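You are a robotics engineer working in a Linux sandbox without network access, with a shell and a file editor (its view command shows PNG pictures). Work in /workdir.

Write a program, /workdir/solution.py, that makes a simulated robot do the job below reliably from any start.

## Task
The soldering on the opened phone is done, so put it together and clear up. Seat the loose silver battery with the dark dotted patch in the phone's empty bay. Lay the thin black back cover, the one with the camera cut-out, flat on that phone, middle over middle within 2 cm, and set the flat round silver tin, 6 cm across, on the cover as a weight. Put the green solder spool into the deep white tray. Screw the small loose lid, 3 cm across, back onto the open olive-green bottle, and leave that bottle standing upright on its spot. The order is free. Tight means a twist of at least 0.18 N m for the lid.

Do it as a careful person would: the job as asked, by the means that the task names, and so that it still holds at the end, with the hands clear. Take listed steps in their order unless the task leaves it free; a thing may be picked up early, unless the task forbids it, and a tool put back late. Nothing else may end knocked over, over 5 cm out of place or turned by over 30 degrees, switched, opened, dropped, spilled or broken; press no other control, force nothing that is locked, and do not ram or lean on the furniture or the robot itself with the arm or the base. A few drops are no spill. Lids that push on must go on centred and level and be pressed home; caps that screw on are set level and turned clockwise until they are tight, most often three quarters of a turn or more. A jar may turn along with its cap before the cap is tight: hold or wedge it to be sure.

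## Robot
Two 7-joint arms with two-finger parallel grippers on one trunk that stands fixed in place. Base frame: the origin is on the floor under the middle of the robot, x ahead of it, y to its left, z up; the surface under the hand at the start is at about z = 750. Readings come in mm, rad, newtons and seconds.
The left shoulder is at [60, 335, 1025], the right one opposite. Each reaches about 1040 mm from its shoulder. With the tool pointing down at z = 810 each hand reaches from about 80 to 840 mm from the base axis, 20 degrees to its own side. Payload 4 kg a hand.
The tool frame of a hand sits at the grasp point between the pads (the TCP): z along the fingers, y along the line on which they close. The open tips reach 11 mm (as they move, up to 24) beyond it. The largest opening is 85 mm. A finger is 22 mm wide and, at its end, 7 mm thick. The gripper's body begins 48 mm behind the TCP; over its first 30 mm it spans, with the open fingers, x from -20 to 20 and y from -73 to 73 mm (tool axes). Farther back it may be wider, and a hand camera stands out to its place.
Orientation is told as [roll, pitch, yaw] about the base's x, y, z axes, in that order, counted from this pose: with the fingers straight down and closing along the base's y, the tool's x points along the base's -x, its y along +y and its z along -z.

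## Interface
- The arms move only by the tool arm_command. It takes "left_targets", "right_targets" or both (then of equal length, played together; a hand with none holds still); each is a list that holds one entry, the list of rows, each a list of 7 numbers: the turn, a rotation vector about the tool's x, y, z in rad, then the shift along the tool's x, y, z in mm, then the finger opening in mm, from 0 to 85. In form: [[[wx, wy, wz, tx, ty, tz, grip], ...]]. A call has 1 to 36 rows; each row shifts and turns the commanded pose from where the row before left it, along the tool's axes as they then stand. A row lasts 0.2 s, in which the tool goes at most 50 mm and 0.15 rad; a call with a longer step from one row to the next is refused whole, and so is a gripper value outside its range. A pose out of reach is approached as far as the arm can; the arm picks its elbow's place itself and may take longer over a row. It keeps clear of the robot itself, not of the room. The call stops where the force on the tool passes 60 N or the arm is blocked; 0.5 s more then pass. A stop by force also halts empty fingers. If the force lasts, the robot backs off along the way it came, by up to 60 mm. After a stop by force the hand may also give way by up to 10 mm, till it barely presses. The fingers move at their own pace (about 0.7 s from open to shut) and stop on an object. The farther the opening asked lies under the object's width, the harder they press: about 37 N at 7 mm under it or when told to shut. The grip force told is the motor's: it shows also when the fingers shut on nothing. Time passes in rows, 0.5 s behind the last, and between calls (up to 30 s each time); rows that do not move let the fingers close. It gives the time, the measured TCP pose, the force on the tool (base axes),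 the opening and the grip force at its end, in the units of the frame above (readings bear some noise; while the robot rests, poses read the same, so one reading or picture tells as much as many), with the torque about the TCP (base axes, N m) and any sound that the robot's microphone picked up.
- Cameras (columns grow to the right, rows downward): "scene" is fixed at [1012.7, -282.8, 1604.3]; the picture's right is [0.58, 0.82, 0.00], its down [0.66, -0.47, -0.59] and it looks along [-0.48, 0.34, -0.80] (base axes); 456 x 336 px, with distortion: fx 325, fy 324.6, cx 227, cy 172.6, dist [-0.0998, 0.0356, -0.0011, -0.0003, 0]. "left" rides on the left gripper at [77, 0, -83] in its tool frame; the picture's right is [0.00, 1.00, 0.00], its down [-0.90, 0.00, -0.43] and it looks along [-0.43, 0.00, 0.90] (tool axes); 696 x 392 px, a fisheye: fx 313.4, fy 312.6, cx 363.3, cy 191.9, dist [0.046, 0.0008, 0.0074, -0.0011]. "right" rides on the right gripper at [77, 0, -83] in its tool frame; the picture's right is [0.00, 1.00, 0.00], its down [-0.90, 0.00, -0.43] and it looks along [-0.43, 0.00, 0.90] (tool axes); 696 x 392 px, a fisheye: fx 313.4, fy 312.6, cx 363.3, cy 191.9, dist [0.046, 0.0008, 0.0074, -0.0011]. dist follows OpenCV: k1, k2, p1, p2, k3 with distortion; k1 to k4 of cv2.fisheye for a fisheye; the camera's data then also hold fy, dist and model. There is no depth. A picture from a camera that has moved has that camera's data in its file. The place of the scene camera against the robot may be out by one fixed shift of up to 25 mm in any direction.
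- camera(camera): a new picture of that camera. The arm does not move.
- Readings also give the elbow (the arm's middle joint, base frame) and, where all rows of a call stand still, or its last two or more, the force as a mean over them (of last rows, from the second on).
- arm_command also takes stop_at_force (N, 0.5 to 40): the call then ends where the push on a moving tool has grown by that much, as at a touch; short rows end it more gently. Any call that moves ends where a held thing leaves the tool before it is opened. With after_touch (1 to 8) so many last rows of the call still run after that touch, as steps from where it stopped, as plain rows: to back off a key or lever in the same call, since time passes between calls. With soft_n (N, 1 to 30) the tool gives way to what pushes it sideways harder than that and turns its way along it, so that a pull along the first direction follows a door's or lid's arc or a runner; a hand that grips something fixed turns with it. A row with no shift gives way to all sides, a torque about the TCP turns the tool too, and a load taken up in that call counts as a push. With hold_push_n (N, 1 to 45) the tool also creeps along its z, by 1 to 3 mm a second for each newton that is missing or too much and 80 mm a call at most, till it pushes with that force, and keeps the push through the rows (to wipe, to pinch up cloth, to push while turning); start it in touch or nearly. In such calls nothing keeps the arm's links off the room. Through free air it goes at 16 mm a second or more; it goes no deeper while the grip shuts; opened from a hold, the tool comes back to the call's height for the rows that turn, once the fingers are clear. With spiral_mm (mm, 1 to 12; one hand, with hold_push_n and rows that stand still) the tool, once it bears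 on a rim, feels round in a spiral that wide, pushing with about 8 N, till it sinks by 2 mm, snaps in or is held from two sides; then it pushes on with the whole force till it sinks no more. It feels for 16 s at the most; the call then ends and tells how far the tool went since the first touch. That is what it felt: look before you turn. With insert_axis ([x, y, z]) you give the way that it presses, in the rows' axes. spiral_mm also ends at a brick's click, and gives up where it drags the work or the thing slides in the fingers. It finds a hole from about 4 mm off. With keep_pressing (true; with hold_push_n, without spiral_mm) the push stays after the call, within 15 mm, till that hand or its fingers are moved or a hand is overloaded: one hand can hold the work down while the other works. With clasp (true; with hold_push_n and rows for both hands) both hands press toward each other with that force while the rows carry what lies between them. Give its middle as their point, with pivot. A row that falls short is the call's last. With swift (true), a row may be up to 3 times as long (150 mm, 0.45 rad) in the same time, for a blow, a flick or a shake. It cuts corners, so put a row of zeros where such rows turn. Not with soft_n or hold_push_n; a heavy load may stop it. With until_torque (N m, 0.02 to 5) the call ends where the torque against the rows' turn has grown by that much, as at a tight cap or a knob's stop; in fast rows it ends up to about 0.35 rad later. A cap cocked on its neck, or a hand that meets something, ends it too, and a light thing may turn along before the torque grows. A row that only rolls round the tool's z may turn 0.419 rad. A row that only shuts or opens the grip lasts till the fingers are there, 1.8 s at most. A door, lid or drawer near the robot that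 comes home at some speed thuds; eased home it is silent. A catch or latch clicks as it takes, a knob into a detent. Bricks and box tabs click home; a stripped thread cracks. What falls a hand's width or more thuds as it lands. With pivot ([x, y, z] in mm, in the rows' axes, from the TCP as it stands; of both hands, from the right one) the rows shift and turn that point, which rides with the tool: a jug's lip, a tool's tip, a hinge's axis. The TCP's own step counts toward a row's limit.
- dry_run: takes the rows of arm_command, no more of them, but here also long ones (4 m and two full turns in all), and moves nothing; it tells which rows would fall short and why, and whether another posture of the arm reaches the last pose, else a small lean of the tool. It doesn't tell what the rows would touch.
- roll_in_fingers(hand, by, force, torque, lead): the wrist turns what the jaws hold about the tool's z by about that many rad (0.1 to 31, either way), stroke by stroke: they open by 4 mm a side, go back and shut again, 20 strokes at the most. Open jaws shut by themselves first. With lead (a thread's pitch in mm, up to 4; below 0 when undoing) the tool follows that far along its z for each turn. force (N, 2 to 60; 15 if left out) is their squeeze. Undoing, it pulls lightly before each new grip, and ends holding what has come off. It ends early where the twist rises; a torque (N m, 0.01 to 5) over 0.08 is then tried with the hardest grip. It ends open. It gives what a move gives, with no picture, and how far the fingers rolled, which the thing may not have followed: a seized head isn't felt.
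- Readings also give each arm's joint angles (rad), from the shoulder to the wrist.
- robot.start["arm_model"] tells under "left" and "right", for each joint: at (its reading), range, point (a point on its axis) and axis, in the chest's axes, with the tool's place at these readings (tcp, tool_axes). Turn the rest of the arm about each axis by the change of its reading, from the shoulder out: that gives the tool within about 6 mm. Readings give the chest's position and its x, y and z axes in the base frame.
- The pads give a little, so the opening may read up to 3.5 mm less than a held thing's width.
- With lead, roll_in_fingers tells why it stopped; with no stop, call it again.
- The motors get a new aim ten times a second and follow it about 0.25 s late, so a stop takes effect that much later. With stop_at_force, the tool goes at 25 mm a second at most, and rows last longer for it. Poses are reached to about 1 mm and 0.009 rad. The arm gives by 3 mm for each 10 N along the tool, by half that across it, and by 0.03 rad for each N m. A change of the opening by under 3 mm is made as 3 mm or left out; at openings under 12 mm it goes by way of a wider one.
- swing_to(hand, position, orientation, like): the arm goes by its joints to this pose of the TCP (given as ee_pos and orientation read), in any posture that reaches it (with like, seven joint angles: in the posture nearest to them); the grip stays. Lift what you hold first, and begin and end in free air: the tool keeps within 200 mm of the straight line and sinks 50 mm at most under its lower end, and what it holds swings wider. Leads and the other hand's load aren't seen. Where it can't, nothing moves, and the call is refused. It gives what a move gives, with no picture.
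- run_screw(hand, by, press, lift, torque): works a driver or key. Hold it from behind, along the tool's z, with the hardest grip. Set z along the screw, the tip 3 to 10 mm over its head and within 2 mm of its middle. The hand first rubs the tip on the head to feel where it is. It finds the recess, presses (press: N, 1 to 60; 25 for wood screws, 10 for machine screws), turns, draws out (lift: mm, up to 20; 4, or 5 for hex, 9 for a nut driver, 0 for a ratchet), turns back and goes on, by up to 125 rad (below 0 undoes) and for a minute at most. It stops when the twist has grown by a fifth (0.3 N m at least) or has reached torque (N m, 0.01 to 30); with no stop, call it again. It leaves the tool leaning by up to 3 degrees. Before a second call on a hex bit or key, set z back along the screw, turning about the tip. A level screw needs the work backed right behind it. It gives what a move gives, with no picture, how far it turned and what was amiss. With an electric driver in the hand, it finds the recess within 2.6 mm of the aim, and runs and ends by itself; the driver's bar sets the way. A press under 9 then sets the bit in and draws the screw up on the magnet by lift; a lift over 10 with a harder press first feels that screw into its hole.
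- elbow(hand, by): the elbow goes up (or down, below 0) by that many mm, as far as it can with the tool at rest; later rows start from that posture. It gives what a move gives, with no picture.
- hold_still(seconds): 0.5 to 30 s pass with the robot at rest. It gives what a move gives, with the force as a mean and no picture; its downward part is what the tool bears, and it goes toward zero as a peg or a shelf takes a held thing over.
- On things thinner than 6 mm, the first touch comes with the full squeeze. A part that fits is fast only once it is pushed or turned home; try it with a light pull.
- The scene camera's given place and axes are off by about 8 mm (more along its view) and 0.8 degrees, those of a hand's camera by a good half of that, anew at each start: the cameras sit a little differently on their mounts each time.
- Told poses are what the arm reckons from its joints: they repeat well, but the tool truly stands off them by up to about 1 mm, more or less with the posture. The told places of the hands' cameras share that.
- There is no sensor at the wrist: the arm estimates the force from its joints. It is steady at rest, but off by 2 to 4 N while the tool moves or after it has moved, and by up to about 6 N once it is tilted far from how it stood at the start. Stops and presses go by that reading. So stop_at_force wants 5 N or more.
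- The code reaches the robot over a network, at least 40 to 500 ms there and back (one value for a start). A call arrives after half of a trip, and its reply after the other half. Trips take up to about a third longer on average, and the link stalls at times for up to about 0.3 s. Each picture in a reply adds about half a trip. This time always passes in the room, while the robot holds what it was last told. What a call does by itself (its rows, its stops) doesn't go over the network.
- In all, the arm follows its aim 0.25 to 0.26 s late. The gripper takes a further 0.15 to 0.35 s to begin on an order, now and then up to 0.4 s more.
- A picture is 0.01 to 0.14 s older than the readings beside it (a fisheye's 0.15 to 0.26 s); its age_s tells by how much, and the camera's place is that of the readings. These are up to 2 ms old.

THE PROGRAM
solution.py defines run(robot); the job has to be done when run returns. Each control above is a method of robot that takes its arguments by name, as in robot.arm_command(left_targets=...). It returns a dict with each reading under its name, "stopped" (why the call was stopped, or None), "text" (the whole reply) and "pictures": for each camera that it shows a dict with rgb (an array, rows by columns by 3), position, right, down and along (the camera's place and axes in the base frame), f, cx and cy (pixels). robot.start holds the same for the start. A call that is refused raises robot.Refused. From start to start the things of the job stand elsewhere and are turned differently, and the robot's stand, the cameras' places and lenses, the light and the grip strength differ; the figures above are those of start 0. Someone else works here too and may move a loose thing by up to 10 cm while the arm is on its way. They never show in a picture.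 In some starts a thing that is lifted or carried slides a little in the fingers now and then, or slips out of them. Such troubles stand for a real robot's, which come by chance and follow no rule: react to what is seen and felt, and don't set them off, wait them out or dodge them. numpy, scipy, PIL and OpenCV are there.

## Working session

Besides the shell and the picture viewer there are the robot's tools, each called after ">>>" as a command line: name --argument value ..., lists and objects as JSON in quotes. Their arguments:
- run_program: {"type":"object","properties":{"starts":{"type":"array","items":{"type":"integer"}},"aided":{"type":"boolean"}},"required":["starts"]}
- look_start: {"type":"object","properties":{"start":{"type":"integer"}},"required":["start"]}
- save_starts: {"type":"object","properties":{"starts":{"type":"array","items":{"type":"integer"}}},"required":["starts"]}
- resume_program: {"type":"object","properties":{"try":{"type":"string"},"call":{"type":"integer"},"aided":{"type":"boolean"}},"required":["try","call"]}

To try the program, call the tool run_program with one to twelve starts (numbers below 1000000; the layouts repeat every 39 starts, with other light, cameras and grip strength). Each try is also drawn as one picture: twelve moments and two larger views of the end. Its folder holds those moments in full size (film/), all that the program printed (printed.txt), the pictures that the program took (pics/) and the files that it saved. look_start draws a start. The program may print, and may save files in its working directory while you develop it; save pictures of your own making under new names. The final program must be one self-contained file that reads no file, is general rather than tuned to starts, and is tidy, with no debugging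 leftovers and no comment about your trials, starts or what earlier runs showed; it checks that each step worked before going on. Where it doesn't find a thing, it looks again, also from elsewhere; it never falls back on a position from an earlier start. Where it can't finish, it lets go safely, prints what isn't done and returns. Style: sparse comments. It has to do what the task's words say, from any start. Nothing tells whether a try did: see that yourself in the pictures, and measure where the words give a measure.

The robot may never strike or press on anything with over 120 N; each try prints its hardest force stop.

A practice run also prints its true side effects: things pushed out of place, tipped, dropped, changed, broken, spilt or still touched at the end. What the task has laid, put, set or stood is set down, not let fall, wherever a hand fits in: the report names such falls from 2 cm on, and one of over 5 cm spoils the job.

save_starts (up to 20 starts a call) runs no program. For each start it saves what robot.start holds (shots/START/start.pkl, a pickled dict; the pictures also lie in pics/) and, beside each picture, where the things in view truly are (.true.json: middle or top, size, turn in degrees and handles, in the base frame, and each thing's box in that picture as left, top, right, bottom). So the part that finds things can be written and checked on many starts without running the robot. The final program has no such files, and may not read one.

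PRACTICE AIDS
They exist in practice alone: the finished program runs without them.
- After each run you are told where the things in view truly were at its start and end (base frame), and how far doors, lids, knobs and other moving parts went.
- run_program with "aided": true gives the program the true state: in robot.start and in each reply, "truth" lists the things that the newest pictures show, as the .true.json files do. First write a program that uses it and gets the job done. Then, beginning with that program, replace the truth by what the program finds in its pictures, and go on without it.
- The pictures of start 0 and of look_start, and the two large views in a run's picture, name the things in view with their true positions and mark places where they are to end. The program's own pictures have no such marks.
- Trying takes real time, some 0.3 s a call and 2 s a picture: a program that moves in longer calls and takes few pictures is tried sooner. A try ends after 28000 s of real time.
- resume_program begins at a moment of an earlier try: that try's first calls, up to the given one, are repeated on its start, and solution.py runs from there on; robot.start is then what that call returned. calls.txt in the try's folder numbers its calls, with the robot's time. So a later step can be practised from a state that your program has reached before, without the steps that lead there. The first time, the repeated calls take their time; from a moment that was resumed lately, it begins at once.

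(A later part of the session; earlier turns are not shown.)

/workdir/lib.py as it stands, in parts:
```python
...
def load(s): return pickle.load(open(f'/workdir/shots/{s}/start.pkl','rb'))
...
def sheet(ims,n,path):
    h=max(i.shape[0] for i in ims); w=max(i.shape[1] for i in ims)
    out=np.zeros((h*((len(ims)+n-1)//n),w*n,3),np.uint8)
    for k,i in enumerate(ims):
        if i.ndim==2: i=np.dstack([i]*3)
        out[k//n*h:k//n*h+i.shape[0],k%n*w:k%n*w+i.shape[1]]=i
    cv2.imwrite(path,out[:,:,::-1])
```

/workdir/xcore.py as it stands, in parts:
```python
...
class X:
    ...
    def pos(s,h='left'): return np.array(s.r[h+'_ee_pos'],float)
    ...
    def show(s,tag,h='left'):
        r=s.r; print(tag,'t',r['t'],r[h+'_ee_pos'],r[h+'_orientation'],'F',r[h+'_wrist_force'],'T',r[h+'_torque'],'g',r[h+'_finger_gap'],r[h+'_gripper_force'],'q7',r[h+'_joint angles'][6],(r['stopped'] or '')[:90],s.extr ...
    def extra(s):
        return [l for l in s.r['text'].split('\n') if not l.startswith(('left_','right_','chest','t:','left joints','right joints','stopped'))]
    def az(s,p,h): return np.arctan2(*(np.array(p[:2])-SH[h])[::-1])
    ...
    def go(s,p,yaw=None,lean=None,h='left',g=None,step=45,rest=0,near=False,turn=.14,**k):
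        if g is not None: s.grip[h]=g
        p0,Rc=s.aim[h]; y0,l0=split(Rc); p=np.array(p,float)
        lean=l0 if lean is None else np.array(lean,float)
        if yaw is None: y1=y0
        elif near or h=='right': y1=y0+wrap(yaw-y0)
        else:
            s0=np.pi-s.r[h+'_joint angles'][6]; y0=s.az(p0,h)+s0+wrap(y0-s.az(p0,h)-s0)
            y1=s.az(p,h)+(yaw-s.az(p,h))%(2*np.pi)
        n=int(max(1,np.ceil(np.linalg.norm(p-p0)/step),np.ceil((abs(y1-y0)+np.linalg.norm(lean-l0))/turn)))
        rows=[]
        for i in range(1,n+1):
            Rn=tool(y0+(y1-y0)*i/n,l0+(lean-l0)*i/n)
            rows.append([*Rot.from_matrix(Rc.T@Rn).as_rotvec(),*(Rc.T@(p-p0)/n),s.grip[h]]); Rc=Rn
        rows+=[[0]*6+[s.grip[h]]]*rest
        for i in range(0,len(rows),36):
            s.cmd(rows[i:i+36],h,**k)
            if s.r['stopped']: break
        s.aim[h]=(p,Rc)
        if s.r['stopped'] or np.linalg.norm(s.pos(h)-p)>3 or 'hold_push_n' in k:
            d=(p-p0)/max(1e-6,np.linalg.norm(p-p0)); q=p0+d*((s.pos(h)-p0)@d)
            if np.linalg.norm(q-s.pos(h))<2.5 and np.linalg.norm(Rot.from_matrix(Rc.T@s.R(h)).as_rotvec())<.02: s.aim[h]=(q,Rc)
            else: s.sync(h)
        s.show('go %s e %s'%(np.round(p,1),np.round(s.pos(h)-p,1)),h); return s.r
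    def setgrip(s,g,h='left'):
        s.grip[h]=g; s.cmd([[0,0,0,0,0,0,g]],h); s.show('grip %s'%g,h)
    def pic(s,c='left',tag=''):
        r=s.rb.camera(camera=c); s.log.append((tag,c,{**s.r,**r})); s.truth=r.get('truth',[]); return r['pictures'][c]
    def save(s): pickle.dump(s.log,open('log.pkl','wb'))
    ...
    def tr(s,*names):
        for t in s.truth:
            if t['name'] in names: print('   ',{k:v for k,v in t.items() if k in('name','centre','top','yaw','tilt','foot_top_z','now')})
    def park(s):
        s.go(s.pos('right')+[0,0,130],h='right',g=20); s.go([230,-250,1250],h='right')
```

```bash
cd /workdir; d=$(ls -d runs/* | tail -1); cut -c1-260 $d/printed.txt | head -42
```

```text
up3 t 84.6 [667.1, 196.6, 851.8] [-0.014, 0.007, 1.414] F [3.1, -0.3, 16.2] T [-0.08, 0.38, -0.01] g 31.2 32.4 q7 1.274  []
up3 t 85.7 [666.9, 196.6, 851.8] [-0.016, 0.007, 1.414] F [3.8, -0.6, 13.6] T [-0.07, 0.31, -0.01] g 31.2 32.8 q7 1.272  []
up3 t 86.8 [666.8, 196.7, 851.8] [-0.014, 0.007, 1.414] F [3.7, -1.0, 9.7] T [-0.07, 0.23, 0.0] g 31.2 32.9 q7 1.274  []
up3 t 87.9 [666.1, 197.4, 852.0] [-0.011, 0.007, 1.414] F [2.8, -1.0, 5.1] T [-0.08, 0.18, -0.03] g 31.2 32.4 q7 1.274  []
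up3 t 89.0 [664.5, 197.7, 851.9] [-0.005, 0.005, 1.414] F [2.0, -1.2, 2.2] T [-0.05, 0.17, 0.01] g 31.2 33.0 q7 1.274  []
grip 46 t 90.5 [663.7, 198.1, 851.1] [-0.002, -0.002, 1.414] F [2.1, -0.2, -1.4] T [0.06, 0.4, -0.04] g 46.4 0.0 q7 1.269  []
go [667.3 196.5 851.1] e [-1.2  1.   0.4] t 95.6 [666.1, 197.5, 851.5] [-0.002, -0.002, -2.079] F [2.2, -0.9, 0.5] T [0.16, 0.38, 0.02] g 46.4 0.1 q7 -1.189  []
go [584.8 124.3 888. ] e [-21.8 -22.5  25.8] t 105.1 [563.0, 101.8, 913.8] [-1.176, -0.117, 2.239] F [-0.1, 1.0, -1.9] T [0.14, -0.24, 0.06] g 85.2 0.1 q7 2.653 stopped in row 26 (right hand): the arm was blocked (upper arm on something outside); the  ['the ri
go [613.4 149.4 815.6] e [-45.5 -44.6 107.2] t 106.4 [567.9, 104.8, 922.8] [-1.203, -0.018, 2.276] F [0.0, 0.3, -2.8] T [0.28, -0.36, 0.01] g 85.2 0.0 q7 2.772 stopped in row 3 (right hand): the arm was blocked (forearm on something outside); the com ['right h
go [663.5 193.2 794. ] e [-90.2 -84.6 139.6] t 109.6 [573.3, 108.6, 933.6] [-1.22, 0.0, 2.279] F [0.0, 0.5, -1.7] T [0.16, -0.12, -0.02] g 85.2 0.1 q7 2.817 stopped in row 2 (right hand): the arm was blocked (forearm on something outside); the com ['the right 
grip 0 t 111.9 [573.0, 108.7, 936.3] [-1.225, 0.003, 2.283] F [0.8, 0.5, -1.4] T [0.22, -0.04, 0.02] g 0.0 23.7 q7 2.817  ['the right forearm leant on something, up to 29 N', 'hardest press of base, trunk or arm so far: 33 N', 'stops so far: 3']
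L t 111.9 [665.9, 197.7, 851.6] [-0.002, -0.002, -2.081] F [0.0, 0.1, 0.6] T [0.11, 0.01, -0.07] g 46.4 0.0 q7 -1.187  ['the right forearm leant on something, up to 29 N', 'hardest press of base, trunk or arm so far: 33 N', 'stops so far: 3']
    {'name': 'flux bottle', 'centre': [664.0, 198.0, 791.0], 'yaw': 135.0, 'tilt': 0, 'foot_top_z': [750.0, 833.0]}
    {'name': 'lid', 'centre': [664.0, 198.0, 832.0], 'yaw': -178.0, 'tilt': 0, 'foot_top_z': [826.0, 837.0]}
grip 0 t 115.6 [666.2, 197.9, 851.9] [-0.002, -0.002, -2.081] F [-0.7, 0.0, -0.1] T [0.04, -0.06, -0.05] g 31.2 32.4 q7 -1.185  ['the right forearm leant on something, up to 15 N', 'hardest press of base, trunk or arm so far: 33 N', 'stops so far: 3']
still t 117.0 [666.2, 197.9, 851.9] [-0.002, -0.002, -2.081] F [-0.6, 0.1, -0.2] T [0.02, -0.05, -0.06] g 31.2 32.8 q7 -1.185  ['the right forearm leant on something, up to 15 N', 'hardest press of base, trunk or arm so far: 33 N', 'stops so far: 3']
turn t 119.3 [665.3, 197.9, 851.7] [-0.002, -0.002, -2.294] F [1.5, -1.2, -1.9] T [0.12, 0.23, -0.01] g 31.2 32.4 q7 -0.998  ['the right forearm leant on something, up to 15 N', 'hardest press of base, trunk or arm so far: 33 N', 'stops so far: 3']
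   R t 119.3 [573.1, 109.1, 936.1] [-1.225, 0.003, 2.283] F [0.7, 0.5, -1.3] T [0.19, -0.06, 0.03] g 0.0 23.9 q7 2.817  ['the right forearm leant on something, up to 15 N', 'hardest press of base, trunk or arm so far: 33 N', 'stops so far: 3']
    {'name': 'flux bottle', 'centre': [664.0, 198.0, 792.0], 'yaw': 123.0, 'tilt': 1, 'foot_top_z': [750.0, 834.0]}
    {'name': 'lid', 'centre': [664.0, 198.0, 832.0], 'yaw': 170.0, 'tilt': 1, 'foot_top_z': [826.0, 838.0]}
turn t 122.2 [665.3, 197.8, 851.7] [-0.004, -0.005, -2.5] F [1.6, -2.1, 0.4] T [0.25, 0.36, -0.04] g 31.2 33.0 q7 -0.815  ['the right forearm leant on something, up to 15 N', 'hardest press of base, trunk or arm so far: 33 N', 'stops so far: 3']
   R t 122.2 [573.1, 109.1, 936.1] [-1.225, 0.003, 2.283] F [0.7, 0.6, -1.2] T [0.17, -0.04, 0.03] g 0.0 24.3 q7 2.817  ['the right forearm leant on something, up to 15 N', 'hardest press of base, trunk or arm so far: 33 N', 'stops so far: 3']
    {'name': 'flux bottle', 'centre': [664.0, 198.0, 792.0], 'yaw': 111.0, 'tilt': 1, 'foot_top_z': [750.0, 834.0]}
    {'name': 'lid', 'centre': [664.0, 198.0, 832.0], 'yaw': 158.0, 'tilt': 1, 'foot_top_z': [826.0, 838.0]}
turn t 125.1 [665.7, 197.4, 851.7] [0.0, 0.0, -2.712] F [1.0, 0.0, 0.3] T [-0.15, 0.16, -0.1] g 31.2 32.7 q7 -0.628  ['the right forearm leant on something, up to 15 N', 'hardest press of base, trunk or arm so far: 33 N', 'stops so far: 3']
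   R t 125.1 [573.1, 109.1, 936.0] [-1.225, 0.003, 2.283] F [0.7, 0.7, -1.2] T [0.18, -0.03, 0.02] g 0.0 24.6 q7 2.817  ['the right forearm leant on something, up to 15 N', 'hardest press of base, trunk or arm so far: 33 N', 'stops so far: 3']
    {'name': 'flux bottle', 'centre': [664.0, 198.0, 792.0], 'yaw': 99.0, 'tilt': 0, 'foot_top_z': [750.0, 833.0]}
    {'name': 'lid', 'centre': [664.0, 198.0, 832.0], 'yaw': 146.0, 'tilt': 1, 'foot_top_z': [826.0, 838.0]}
turn t 128.5 [665.7, 197.4, 851.7] [0.002, -0.005, -2.887] F [1.7, 0.3, -1.1] T [-0.21, 0.43, -0.02] g 31.2 33.1 q7 -0.473 stopped in row 7 (left hand): the torque grew by the amount asked; the commanded pose is n ['the right forearm leant on something, up to 
   R t 128.5 [573.0, 109.4, 937.1] [-1.227, 0.003, 2.283] F [0.8, 0.4, -1.5] T [0.19, -0.07, 0.12] g 0.0 23.9 q7 2.817 stopped in row 7 (left hand): the torque grew by the amount asked; the commanded pose is n ['the right forearm leant on something, up to 15 N
    {'name': 'flux bottle', 'centre': [664.0, 198.0, 792.0], 'yaw': 88.0, 'tilt': 0, 'foot_top_z': [750.0, 833.0]}
    {'name': 'lid', 'centre': [664.0, 198.0, 832.0], 'yaw': 136.0, 'tilt': 0, 'foot_top_z': [826.0, 838.0]}
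grip 46 t 130.6 [665.7, 197.4, 851.9] [0.002, -0.005, -2.887] F [2.0, 0.3, -1.1] T [-0.17, 0.44, -0.02] g 46.4 0.0 q7 -0.471  ['the right forearm leant on something, up to 10 N', 'hardest press of base, trunk or arm so far: 33 N', 'stops so far: 3']
go [667.3 196.5 851.1] e [ 0.6 -0.2  0. ] t 132.7 [667.9, 196.3, 851.1] [-0.002, -0.002, -2.07] F [1.6, -0.7, 0.8] T [0.12, 0.35, -0.01] g 46.4 0.1 q7 -1.194  ['the right forearm leant on something, up to 9 N', 'hardest press of base, trunk or arm so far: 33 N
grip 0 t 134.9 [667.5, 196.5, 851.1] [-0.001, -0.002, -2.073] F [1.7, -0.5, 0.8] T [0.11, 0.37, -0.02] g 31.2 33.1 q7 -1.192  ['the right forearm leant on something, up to 8 N', 'hardest press of base, trunk or arm so far: 33 N', 'stops so far: 3']
still t 136.3 [667.5, 196.5, 851.1] [-0.001, -0.002, -2.073] F [1.7, -0.5, 0.9] T [0.12, 0.37, -0.03] g 31.2 33.3 q7 -1.192  ['the right forearm leant on something, up to 8 N', 'hardest press of base, trunk or arm so far: 33 N', 'stops so far: 3']
turn t 138.6 [667.4, 196.0, 851.1] [0.004, 0.002, -2.278] F [2.2, 0.7, -1.3] T [-0.17, 0.33, -0.03] g 31.2 32.4 q7 -1.011  ['the right forearm leant on something, up to 8 N', 'hardest press of base, trunk or arm so far: 33 N', 'stops so far: 3']
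   R t 138.6 [573.0, 109.4, 937.4] [-1.227, 0.003, 2.283] F [0.8, 0.2, -1.5] T [0.21, -0.07, 0.15] g 0.0 23.8 q7 2.817  ['the right forearm leant on something, up to 8 N', 'hardest press of base, trunk or arm so far: 33 N', 'stops so far: 3']
    {'name': 'flux bottle', 'centre': [666.0, 197.0, 792.0], 'yaw': 77.0, 'tilt': 2, 'foot_top_z': [749.0, 835.0]}
    {'name': 'lid', 'centre': [666.0, 196.0, 832.0], 'yaw': 124.0, 'tilt': 2, 'foot_top_z': [826.0, 838.0]}
turn t 141.5 [667.3, 196.9, 851.0] [0.002, 0.0, -2.494] F [2.0, 0.2, 0.6] T [-0.15, 0.29, -0.03] g 31.2 32.9 q7 -0.819  ['the right forearm leant on something, up to 8 N', 'hardest press of base, trunk or arm so far: 33 N', 'stops so far: 3']
   R t 141.5 [573.0, 109.4, 937.3] [-1.227, 0.003, 2.283] F [0.7, 0.3, -1.4] T [0.19, -0.09, 0.12] g 0.0 23.7 q7 2.817  ['the right forearm leant on something, up to 8 N', 'hardest press of base, trunk or arm so far: 33 N', 'stops so far: 3']
```

View /workdir/runs/006_start5/film.png

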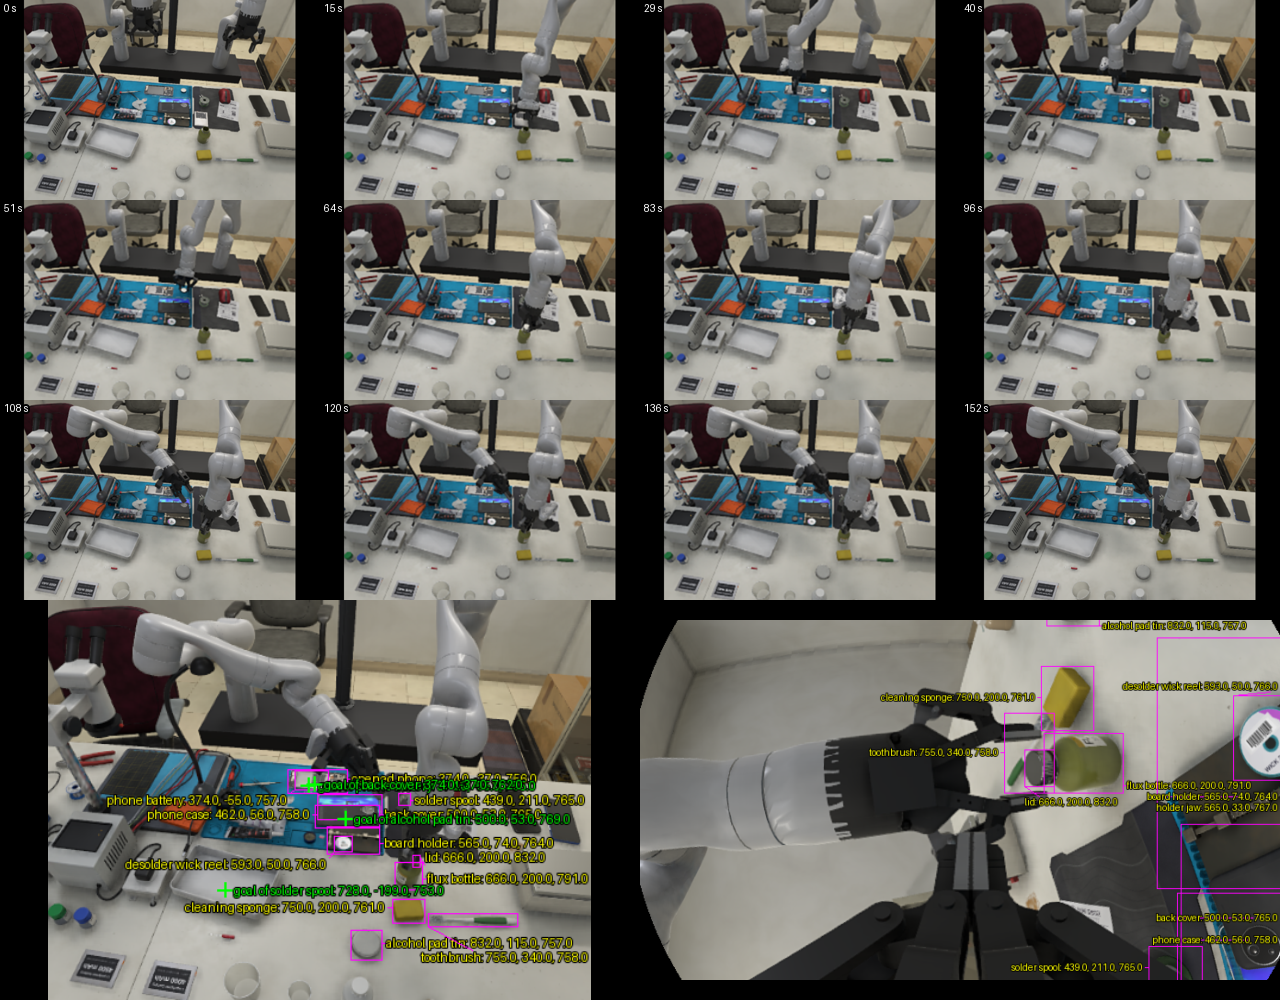

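```bash
cd /workdir; python3 -c "
from lib import *
L=pickle.load(open('runs/006_start5/log.pkl','rb'))
for l in L[6:11]:
    if l[0]=='cmd': r=l[2]; print(r['right_ee_pos'],r['right_elbow'],r['right_joint angles'],r['left_elbow'])
for l in L:
    if l[0]=='cmd' and l[2]['stopped'] and 'torque' in l[2]['stopped']: print(l[2]['stopped'])
"
```

```text
[230.0, -250.2, 1250.6] [-41.0, -347.9, 1432.9] [0.119, -0.243, -0.19, 1.391, -0.049, 1.988, 2.815] [380.1, 239.9, 1283.0]
[563.0, 101.8, 913.8] [454.0, -347.1, 1172.0] [3.063, -1.227, 1.936, 2.128, 2.796, 1.11, 2.653] [380.1, 239.9, 1283.0]
[567.9, 104.8, 922.8] [455.2, -348.1, 1169.1] [3.061, -1.234, 1.918, 2.117, 2.805, 1.121, 2.772] [380.1, 239.9, 1283.0]
stopped in row 7 (left hand): the torque grew by the amount asked; the commanded pose is now the measured one
```

```bash
cd /workdir; python3 - <<'E'
s=open('xcore.py').read()
s=s.replace("elif near or h=='right':","elif near:")
s=s.replace("s0=np.pi-s.r[h+'_joint angles'][6];","s0=np.pi+s.r[h+'_joint angles'][6]*(1 if h=='right' else -1);")
s=s[:s.index("    def park")]+'''    def park(s):
        p=s.pos('right'); s.go([p[0]-40,p[1]+50,1170],h='right',g=30)
        s.go([730,-190,1240],D(192),U(D(12))*D(62),h='right'); print(s.r['right_joint angles'],s.r['right_elbow'])
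def U(a): return np.array([np.cos(a),np.sin(a)])
def tip(g): return np.interp(g,[0,15,32,50,65,75,85],[24.1,24.3,23.5,20.8,17.7,14.5,11])
'''
s=s.replace("if not l.startswith(('left_'","if not l.startswith(('hardest','stops so','left_'").replace("(r['stopped'] or '')[:90]","(r['stopped'] or '')[8:75]")
open('xcore.py','w').write(s)
E
cat > e5.py <<'E'
def run(robot):
    x=X(robot); x.park(); x.pic('right','park'); x.pic('scene','park')
    for p,yaw,lean in [([470,170,930],60,U(D(-120))*D(15)),([470,120,930],150,U(D(-30))*D(15)),([600,100,980],160,U(D(-20))*D(30)),([840,60,980],160,U(D(-20))*D(40)),([560,60,900],250,U(D(70))*D(15))]:
        x.go(p,D(yaw),lean,rest=2); x.pic('left','survey')
    B=[660,226]; H=[474,-55]; C=[600,53]; PH=[474,-37]; T=np.array([893,-59]); S=np.array([582,247]); TR=np.array([779,-183]); F=np.array([959,107]); L=[460,100]
    x.go([*B,810],D(94),(0,0),g=73,rest=2); x.pic('left','bat')
    x.go([*B,780]); x.go([*B,760],step=3,stop_at_force=6)
    x.go([*B,x.pos()[2]+4.3]); x.setgrip(56)
    x.go([*B,810],step=10); x.go([*H,810],D(90)); x.go([*H,785],rest=2); x.pic('left','batover'); x.tr('phone battery')
    x.go([*H,770],step=1,stop_at_force=6); x.setgrip(72)
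    x.go([*H,810],rest=2); x.pic('left','batin'); x.tr('phone battery')
    x.go([*C,820],D(95),g=82,rest=2); x.pic('left','cover')
    x.go([*C,790]); x.go([*C,765],step=2,stop_at_force=6)
    x.go([*C,x.pos()[2]+3.5]); x.setgrip(70)
    x.go([*C,815],step=10,rest=2); x.pic('left','coverheld'); x.tr('back cover','phone case','board holder')
    x.go([*PH,810],D(90)); x.go([*PH,790],rest=2); x.pic('left','coverover'); x.tr('back cover')
    x.go([*PH,765],step=2,stop_at_force=6); x.setgrip(82)
    x.go([*PH,830],rest=2); x.pic('left','coveron'); x.tr('back cover','opened phone')
    a=x.az(T,'left'); t=D(40); ax=np.r_[U(a)*np.sin(t),-np.cos(t)]
    z=751+tip(60)*np.cos(t)+11*np.sin(t)
    x.go([*(T-U(a)*200),900],a+np.pi,U(a)*t,g=78)
    x.go(np.r_[T,z+20]-ax*60,rest=2); x.pic('left','tin')
    x.go([*T,z+20]); x.go([*T,z-15],step=3,stop_at_force=6); x.go([*T,z]); x.setgrip(45)
    x.go([*(T-U(a)*20),z+70],rest=2); x.pic('left','tinheld'); x.tr('alcohol pad tin')
    a=D(-95); x.go([*PH,z+70],a+np.pi,U(a)*t); x.go([*PH,z+25],rest=2); x.pic('left','tinover'); x.tr('alcohol pad tin')
    x.go([*PH,z],step=2,stop_at_force=6); x.setgrip(72); x.go([*PH,z+80],rest=2); x.pic('left','tinon'); x.tr('alcohol pad tin','back cover')
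    t=D(36); z=755+tip(50)*np.cos(t)+11*np.sin(t)
    x.go([*S,z+70],a+np.pi,U(a)*t,g=68,rest=2); x.pic('left','spool')
    x.go([*S,z],step=15); x.setgrip(35); x.go([*S,z+70],rest=2); x.pic('left','spoolheld'); x.tr('solder spool')
    a=x.az(TR,'left'); x.go([*TR,z+70],a+np.pi,U(a)*t,rest=2); x.pic('left','tray')
    x.go([*TR,z+30]); x.go([*TR,z-15],step=3,stop_at_force=6); x.setgrip(58); x.go([*TR,z+80],step=20,rest=2); x.pic('left','spoolin'); x.tr('solder spool','white tray')
    a=x.az(F,'left'); t=D(50); ax=np.r_[U(a)*np.sin(t),-np.cos(t)]; z=792
    x.go([*(F-U(a)*200),930],a+np.pi,U(a)*t,g=85)
    x.go(np.r_[F,z]-ax*90,rest=2); x.pic('left','bottle')
    x.go([*F,z],step=15); x.setgrip(30); x.go([*F,z+40],step=10,rest=2); x.pic('left','bottleheld'); x.tr('flux bottle')
    x.go([*B,z+40],step=25); x.go([*B,z+10]); x.go([*B,z-10],step=2,stop_at_force=6); x.setgrip(75)
    x.go(np.r_[B,z]-ax*100,rest=2); x.pic('left','bottleset'); x.tr('flux bottle')
    x.go([*(np.array(B)-U(a)*100),920])
    x.go([*L,820],D(170),(0,0),g=44,rest=2); x.pic('left','lid')
    x.go([*L,785]); x.go([*L,765],step=3,stop_at_force=6); x.go([*L,x.pos()[2]+4]); x.setgrip(0)
    x.go([*L,890],rest=2); x.pic('left','lidheld'); x.tr('lid')
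    x.go([*B,890],D(325),rest=2); x.pic('left','lidover'); x.tr('lid','flux bottle')
    x.save()
E
cat xcore.py e5.py > solution.py
```

```text
(no output)
```

>>> run_program --starts '[21]' --aided true

```text
start 21: the program ran to its end; ended at 146 s after 96 calls; force stops 0; side effects: flux bottle was pushed out of place; flux bottle/cap is still touched; picture: runs/007_start21/film.png
truly, at the start (base frame, mm): phone battery middle [660.0, 226.0, 754.0], turned -86.0 degrees; phone battery bay top [474.0, -55.0, 755.0], turned -90.0 degrees; back cover middle [600.0, 53.0, 765.0], turned -85.0 degrees; opened phone middle [474.0, -37.0, 756.0], turned -90.0 degrees; alcohol pad tin middle [893.0, -59.0, 757.0], turned -160.0 degrees; solder spool middle [582.0, 247.0, 765.0], turned -2.0 degrees; white tray top [779.0, -183.0, 753.0], turned -90.0 degrees; flux bottle middle [959.0, 107.0, 791.0], turned 71.0 degrees; lamp head middle [521.0, -280.0, 1115.0], turned to -0.0 degrees (shut 0.0, open 50.0); secondary mouse button middle [505.0, 309.0, 771.0], turned to -0.0 degrees (shut 0.0, open 2.0); primary mouse button middle [506.0, 343.0, 771.0], turned to -0.0 degrees (shut 0.0, open 2.0); computer mouse middle [476.0, 326.0, 771.0], turned -91.0 degrees; mouse pad middle [556.0, 265.0, 751.0], turned -90.0 degrees; job sheet middle [564.0, 340.0, 752.0], its own corners [[505.0, 405.0, 750.0], [485.0, 302.0, 752.0], [622.0, 274.0, 752.0], [643.0, 377.0, 752.0]], 100% lying open; gooseneck lamp middle [561.0, -331.0, 947.0], turned -90.0 degrees; precision screwdriver middle [509.0, -183.0, 762.0], turned 15.0 degrees
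truly, at the end (base frame, mm): phone battery bay top [474.0, -55.0, 755.0], turned -90.0 degrees; back cover middle [476.0, -37.0, 764.0], turned -90.0 degrees; opened phone middle [474.0, -37.0, 756.0], turned -90.0 degrees; alcohol pad tin middle [475.0, -38.0, 772.0], turned 131.0 degrees; solder spool middle [779.0, -184.0, 767.0], turned 57.0 degrees; white tray top [779.0, -183.0, 753.0], turned -90.0 degrees; flux bottle middle [661.0, 225.0, 793.0], turned 71.0 degrees; lid middle [661.0, 224.0, 869.0], turned 65.0 degrees; mouse pad middle [556.0, 265.0, 751.0], turned -90.0 degrees; board holder middle [665.0, 74.0, 764.0], turned -90.0 degrees; job sheet middle [564.0, 340.0, 752.0], its own corners [[505.0, 405.0, 750.0], [485.0, 302.0, 752.0], [622.0, 274.0, 752.0], [643.0, 377.0, 752.0]], 100% lying open; secondary mouse button middle [505.0, 309.0, 771.0], turned to -0.0 degrees (shut 0.0, open 2.0); desolder wick reel middle [693.0, 50.0, 766.0], turned -80.0 degrees; mouse wheel middle [504.0, 326.0, 777.0], turned to -0.0 degrees (shut 0.0, open 360.0); connector bracket middle [487.0, 192.0, 753.0], turned 25.0 degrees; connector bracket middle [483.0, 204.0, 753.0], turned -140.0 degrees
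truly, parts that move: lamp head turns from 0 (shut) to 50 (open) degrees: -0 at the start, -0 to -0 on the way, -0 at the end; secondary mouse button turns from 0 (shut) to 2 (open) degrees: -0 at the start, -0 to -0 on the way, -0 at the end; primary mouse button turns from 0 (shut) to 2 (open) degrees: -0 at the start, -0 to -0 on the way, -0 at the end; mouse wheel turns from 0 (shut) to 360 (open) degrees: -0 at the start, -0 to -0 on the way, -0 at the end; holder jaw slides from 0 (shut) to 35 (open) mm: -0 at the start, -0 to -0 on the way, -0 at the end; tweezers leg turns from 0 (shut) to 4 (open) degrees: -0 at the start, -0 to -0 on the way, -0 at the end; speaker plate screw turns from 0 (shut) to 1080 (open) degrees: 0 at the start, 0 to 0 on the way, 0 at the end; speaker corner screw turns from 0 (shut) to 1080 (open) degrees: 0 at the start, 0 to 0 on the way, 0 at the end
] F [1.6, -0.7, -4.7] T [0.18, -0.35, -0.07] g 51.3 32.7 q7 -0.028  []
go [660. 226. 802.] e [ 0.6 -1.4 -0.2] t 124.0 [660.6, 224.6, 801.8] [-0.004, 0.871, 2.887] F [1.5, -1.2, -3.2] T [0.28, -0.27, 0.02] g 51.3 33.4 q7 -0.016  []
go [660. 226. 782.] e [ 0.8 -1.4 11.3] t 126.0 [660.8, 224.6, 793.3] [-0.003, 0.869, 2.886] F [1.3, -1.0, -0.6] T [0.28, -0.09, 0.23] g 51.3 32.9 q7 -0.012 in row 7 (left hand): the force on the tool changed by as much as w []
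grip 75 t 127.3 [660.8, 224.6, 793.3] [-0.003, 0.869, 2.886] F [1.6, -1.0, -0.5] T [0.24, -0.11, 0.21] g 75.7 0.0 q7 -0.012  []
go [585.7 244.8 856.3] e [ 0.7 -1.   0.1] t 128.9 [586.4, 243.8, 856.4] [-0.003, 0.869, 2.886] F [1.9, -0.8, -3.0] T [0.23, -0.44, -0.03] g 75.7 0.1 q7 -0.01  []
    {'name': 'flux bottle', 'centre': [661.0, 225.0, 793.0], 'yaw': 71.0, 'tilt': 0, 'foot_top_z': [752.0, 835.0]}
go [563.1 250.6 920. ] e [ 0.8 -1.2  0.5] t 130.3 [563.9, 249.4, 920.5] [-0.004, 0.871, 2.888] F [1.9, -0.8, -3.4] T [0.08, -0.42, -0.01] g 75.7 0.1 q7 -0.065  []
go [460. 100. 820.] e [ 0.1 -1.4  0.6] t 132.8 [460.1, 98.6, 820.6] [-0.002, -0.004, 2.969] F [1.2, -0.2, 1.2] T [0.21, 0.05, -0.07] g 44.7 0.1 q7 -0.284  []
go [460. 100. 785.] e [ 1.1 -0.7  1.5] t 133.8 [461.1, 99.3, 786.5] [0.0, -0.004, 2.969] F [0.3, 0.2, 1.3] T [0.02, -0.06, -0.21] g 44.7 0.0 q7 -0.278  []
go [460. 100. 765.] e [ 0.4 -1.  10.6] t 135.7 [460.4, 99.0, 775.6] [-0.002, -0.004, 2.969] F [0.3, -0.8, 2.5] T [0.36, -0.05, -0.05] g 44.7 0.2 q7 -0.278 in row 6 (left hand): the force on the tool changed by as much as w []
go [460.  100.  779.6] e [ 0.3 -1.1 -0.3] t 136.5 [460.3, 98.9, 779.3] [0.0, -0.002, 2.969] F [0.6, -1.2, -0.6] T [0.32, -0.06, -0.09] g 44.7 0.0 q7 -0.278  []
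grip 0 t 138.5 [460.3, 98.9, 779.3] [0.0, -0.004, 2.969] F [0.3, -1.2, -0.6] T [0.3, -0.08, -0.05] g 31.3 33.0 q7 -0.278  []
go [460. 100. 890.] e [ 0.5 -0.4 -0.1] t 140.1 [460.5, 99.6, 889.9] [0.0, -0.004, 2.969] F [0.0, -0.8, 0.3] T [0.29, -0.28, -0.16] g 31.3 32.4 q7 -0.297  []
    {'name': 'lid', 'centre': [460.0, 100.0, 869.0], 'yaw': -90.0, 'tilt': 0, 'foot_top_z': [863.0, 875.0]}
go [660. 226. 890.] e [ 0.8 -1.5 -0.6] t 145.4 [660.8, 224.5, 889.4] [-0.003, 0.007, -0.612] F [-0.2, -0.5, -0.2] T [0.16, -0.36, -0.04] g 31.3 33.0 q7 -2.367  []
    {'name': 'flux bottle', 'centre': [661.0, 225.0, 793.0], 'yaw': 71.0, 'tilt': 0, 'foot_top_z': [752.0, 835.0]}
    {'name': 'lid', 'centre': [661.0, 224.0, 869.0], 'yaw': 65.0, 'tilt': 1, 'foot_top_z': [863.0, 874.0]}
```

```bash
cd /workdir; d=$(ls -d runs/* | tail -1); grep -E "stop|row|name|grip|^\[|\['" $d/printed.txt | sed -E 's/ T \[[^]]*\]//' | cut -c1-200 | head -60; tail -2 $d/calls.txt
```

```text
[0.171, 0.244, -0.035, 1.482, -0.002, 0.333, 0.009] [161.0, -318.0, 1433.0]
go [660. 226. 760.] e [0.4 0.3 6.9] t 33.1 [660.4, 226.3, 766.9] [0.002, 0.0, 1.643] F [-0.1, -1.0, 1.7] g 73.1 0.0 q7 1.237 in row 6 (left hand): the force on the tool changed by as much as w []
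grip 56 t 36.0 [660.0, 226.5, 771.4] [0.002, 0.0, 1.643] F [0.0, -0.3, -1.4] g 64.7 32.0 q7 1.237  []
    {'name': 'phone battery', 'centre': [474.0, -55.0, 768.0], 'yaw': -90.0, 'tilt': 0, 'foot_top_z': [765.0, 770.0]}
go [474. -55. 770.] e [ 0.7 -0.4  9.1] t 43.6 [474.7, -55.4, 779.1] [-0.002, 0.0, 1.573] F [-0.4, -0.2, 1.2] g 64.7 32.2 q7 0.705 in row 9 (left hand): the force on the tool changed by as much as w []
grip 72 t 45.3 [474.7, -55.4, 779.1] [-0.002, 0.0, 1.573] F [0.1, -0.2, 0.5] g 71.9 0.2 q7 0.705  []
    {'name': 'phone battery', 'centre': [475.0, -56.0, 759.0], 'yaw': -90.0, 'tilt': 5, 'foot_top_z': [755.0, 764.0]}
go [600.  53. 765.] e [0.6 0.3 8.5] t 53.0 [600.6, 53.3, 773.5] [-0.006, 0.0, 1.661] F [-1.2, -1.1, 1.9] g 82.1 0.2 q7 0.906 in row 12 (left hand): the force on the tool changed by as much as  []
grip 70 t 55.0 [600.7, 53.5, 776.8] [-0.003, -0.002, 1.662] F [0.3, -0.4, -0.1] g 73.9 12.6 q7 0.906  []
    {'name': 'back cover', 'centre': [600.0, 54.0, 804.0], 'yaw': -85.0, 'tilt': 1, 'foot_top_z': [801.0, 807.0]}
    {'name': 'phone case', 'centre': [562.0, 56.0, 758.0], 'yaw': -85.0, 'tilt': 180, 'foot_top_z': [752.0, 763.0]}
    {'name': 'board holder', 'centre': [665.0, 74.0, 764.0], 'yaw': -90.0, 'tilt': 0, 'foot_top_z': [756.0, 773.0]}
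    {'name': 'back cover', 'centre': [475.0, -36.0, 779.0], 'yaw': -90.0, 'tilt': 1, 'foot_top_z': [775.0, 782.0]}
go [474. -37. 765.] e [-0.1 -0.1 10.9] t 62.7 [473.9, -37.1, 775.9] [-0.005, -0.002, 1.578] F [1.3, -1.1, 1.7] g 73.9 12.6 q7 0.7 in row 10 (left hand): the force on the tool changed by as much as  []
grip 82 t 64.4 [474.4, -36.9, 775.8] [0.002, -0.004, 1.573] F [0.6, -0.3, 0.6] g 82.4 0.2 q7 0.71  []
    {'name': 'back cover', 'centre': [476.0, -37.0, 764.0], 'yaw': -90.0, 'tilt': 4, 'foot_top_z': [760.0, 768.0]}
    {'name': 'opened phone', 'centre': [474.0, -37.0, 756.0], 'yaw': -90.0, 'tilt': 0, 'foot_top_z': [752.0, 760.0]}
go [893.  -59.  757.4] e [1.  0.9 9.5] t 75.9 [894.0, -58.1, 766.9] [0.0, 0.703, 2.702] F [2.4, 0.1, -1.1] g 78.3 0.1 q7 0.04 in row 12 (left hand): the force on the tool changed by as much as  []
grip 45 t 78.2 [893.0, -57.6, 771.8] [0.004, 0.695, 2.704] F [1.5, -0.4, -0.6] g 60.0 33.0 q7 0.04  []
    {'name': 'alcohol pad tin', 'centre': [875.0, -49.0, 827.0], 'yaw': -160.0, 'tilt': 0, 'foot_top_z': [819.0, 835.0]}
    {'name': 'alcohol pad tin', 'centre': [474.0, -38.0, 782.0], 'yaw': 131.0, 'tilt': 0, 'foot_top_z': [775.0, 790.0]}
go [474.  -37.  772.4] e [ 0.5 -1.  16.1] t 87.1 [474.5, -38.0, 788.5] [0.005, 0.696, 1.489] F [2.0, -2.1, 1.4] g 60.0 32.8 q7 1.248 in row 7 (left hand): the force on the tool changed by as much as w
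grip 72 t 88.4 [474.3, -37.9, 788.3] [0.005, 0.696, 1.489] F [1.9, -2.1, 1.0] g 72.8 0.1 q7 1.248  []
    {'name': 'back cover', 'centre': [476.0, -37.0, 764.0], 'yaw': -90.0, 'tilt': 4, 'foot_top_z': [760.0, 768.0]}
    {'name': 'alcohol pad tin', 'centre': [475.0, -38.0, 772.0], 'yaw': 131.0, 'tilt': 4, 'foot_top_z': [762.0, 782.0]}
grip 35 t 95.8 [581.7, 246.6, 778.8] [0.007, 0.628, 1.485] F [2.0, -2.4, 1.8] g 49.6 32.9 q7 1.609  []
    {'name': 'solder spool', 'centre': [582.0, 246.0, 835.0], 'yaw': -2.0, 'tilt': 0, 'foot_top_z': [822.0, 848.0]}
go [ 779.  -183.   763.3] e [ 0.8 -0.9 17.3] t 105.2 [779.8, -183.9, 780.6] [0.005, 0.625, 2.52] F [1.3, -1.1, 0.2] g 49.6 33.1 q7 -0.026 in row 12 (left hand): the force on the tool changed by as muc
grip 58 t 106.5 [778.7, -184.0, 780.6] [0.005, 0.625, 2.52] F [1.8, -1.7, -1.4] g 58.0 0.0 q7 -0.028  []
    {'name': 'solder spool', 'centre': [779.0, -184.0, 767.0], 'yaw': 57.0, 'tilt': 0, 'foot_top_z': [754.0, 780.0]}
    {'name': 'white tray', 'top': [779.0, -183.0, 753.0], 'yaw': -90.0}
    {'name': 'white tray', 'centre': [779.0, -183.0, 766.0], 'yaw': -90.0, 'tilt': 0, 'foot_top_z': [750.0, 782.0]}
grip 30 t 117.9 [959.0, 106.8, 791.3] [-0.005, 0.866, 2.885] F [0.9, -0.9, -3.2] g 51.3 32.6 q7 -0.054  []
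    {'name': 'flux bottle', 'centre': [959.0, 106.0, 832.0], 'yaw': 71.0, 'tilt': 0, 'foot_top_z': [790.0, 873.0]}
go [660. 226. 782.] e [ 0.8 -1.4 11.3] t 126.0 [660.8, 224.6, 793.3] [-0.003, 0.869, 2.886] F [1.3, -1.0, -0.6] g 51.3 32.9 q7 -0.012 in row 7 (left hand): the force on the tool changed by as much as 
grip 75 t 127.3 [660.8, 224.6, 793.3] [-0.003, 0.869, 2.886] F [1.6, -1.0, -0.5] g 75.7 0.0 q7 -0.012  []
    {'name': 'flux bottle', 'centre': [661.0, 225.0, 793.0], 'yaw': 71.0, 'tilt': 0, 'foot_top_z': [752.0, 835.0]}
go [460. 100. 765.] e [ 0.4 -1.  10.6] t 135.7 [460.4, 99.0, 775.6] [-0.002, -0.004, 2.969] F [0.3, -0.8, 2.5] g 44.7 0.2 q7 -0.278 in row 6 (left hand): the force on the tool changed by as much as w 
grip 0 t 138.5 [460.3, 98.9, 779.3] [0.0, -0.004, 2.969] F [0.3, -1.2, -0.6] g 31.3 33.0 q7 -0.278  []
    {'name': 'lid', 'centre': [460.0, 100.0, 869.0], 'yaw': -90.0, 'tilt': 0, 'foot_top_z': [863.0, 875.0]}
    {'name': 'flux bottle', 'centre': [661.0, 225.0, 793.0], 'yaw': 71.0, 'tilt': 0, 'foot_top_z': [752.0, 835.0]}
    {'name': 'lid', 'centre': [661.0, 224.0, 869.0], 'yaw': 65.0, 'tilt': 1, 'foot_top_z': [863.0, 874.0]}
95 145.4 s arm_command
96 145.5 s camera
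```

```bash
cd /workdir; ls; ls runs; python3 -c "
from lib import *
L=pickle.load(open('runs/007_start21/log.pkl','rb'))
P=[(l[0],l[2]['pictures'][l[1]]['rgb']) for l in L if l[1]]
print([p[0] for p in P])
def lab(t,i):
    i=i.copy(); cv2.putText(i,t,(60,20),0,.6,(255,255,0),2); return cv2.resize(i,None,fx=.72,fy=.72,interpolation=cv2.INTER_AREA)
sheet([lab(*p) for p in P if p[0] in('park','survey','batin','coveron','tin','tinon','spool','tray','bottle','bottleset','lidover')][:16],4,'v/a.png')
"
```

```text
cal1.py
e1.py
e2.py
e3.py
e4.py
e5.py
lib.py
pics
q0.npy
runs
shots
solution.py
start0
tab.py
tab.txt
v
xcore.py
003_start0
004_start0
005_start5
006_start5
007_start21
['park', 'park', 'survey', 'survey', 'survey', 'survey', 'survey', 'bat', 'batover', 'batin', 'cover', 'coverheld', 'coverover', 'coveron', 'tin', 'tinheld', 'tinover', 'tinon', 'spool', 'spoolheld', 'tray', 'spoolin', 'bottle', 'bottleheld', 'bottleset', 'lid', 'lidheld', 'lidover']
```

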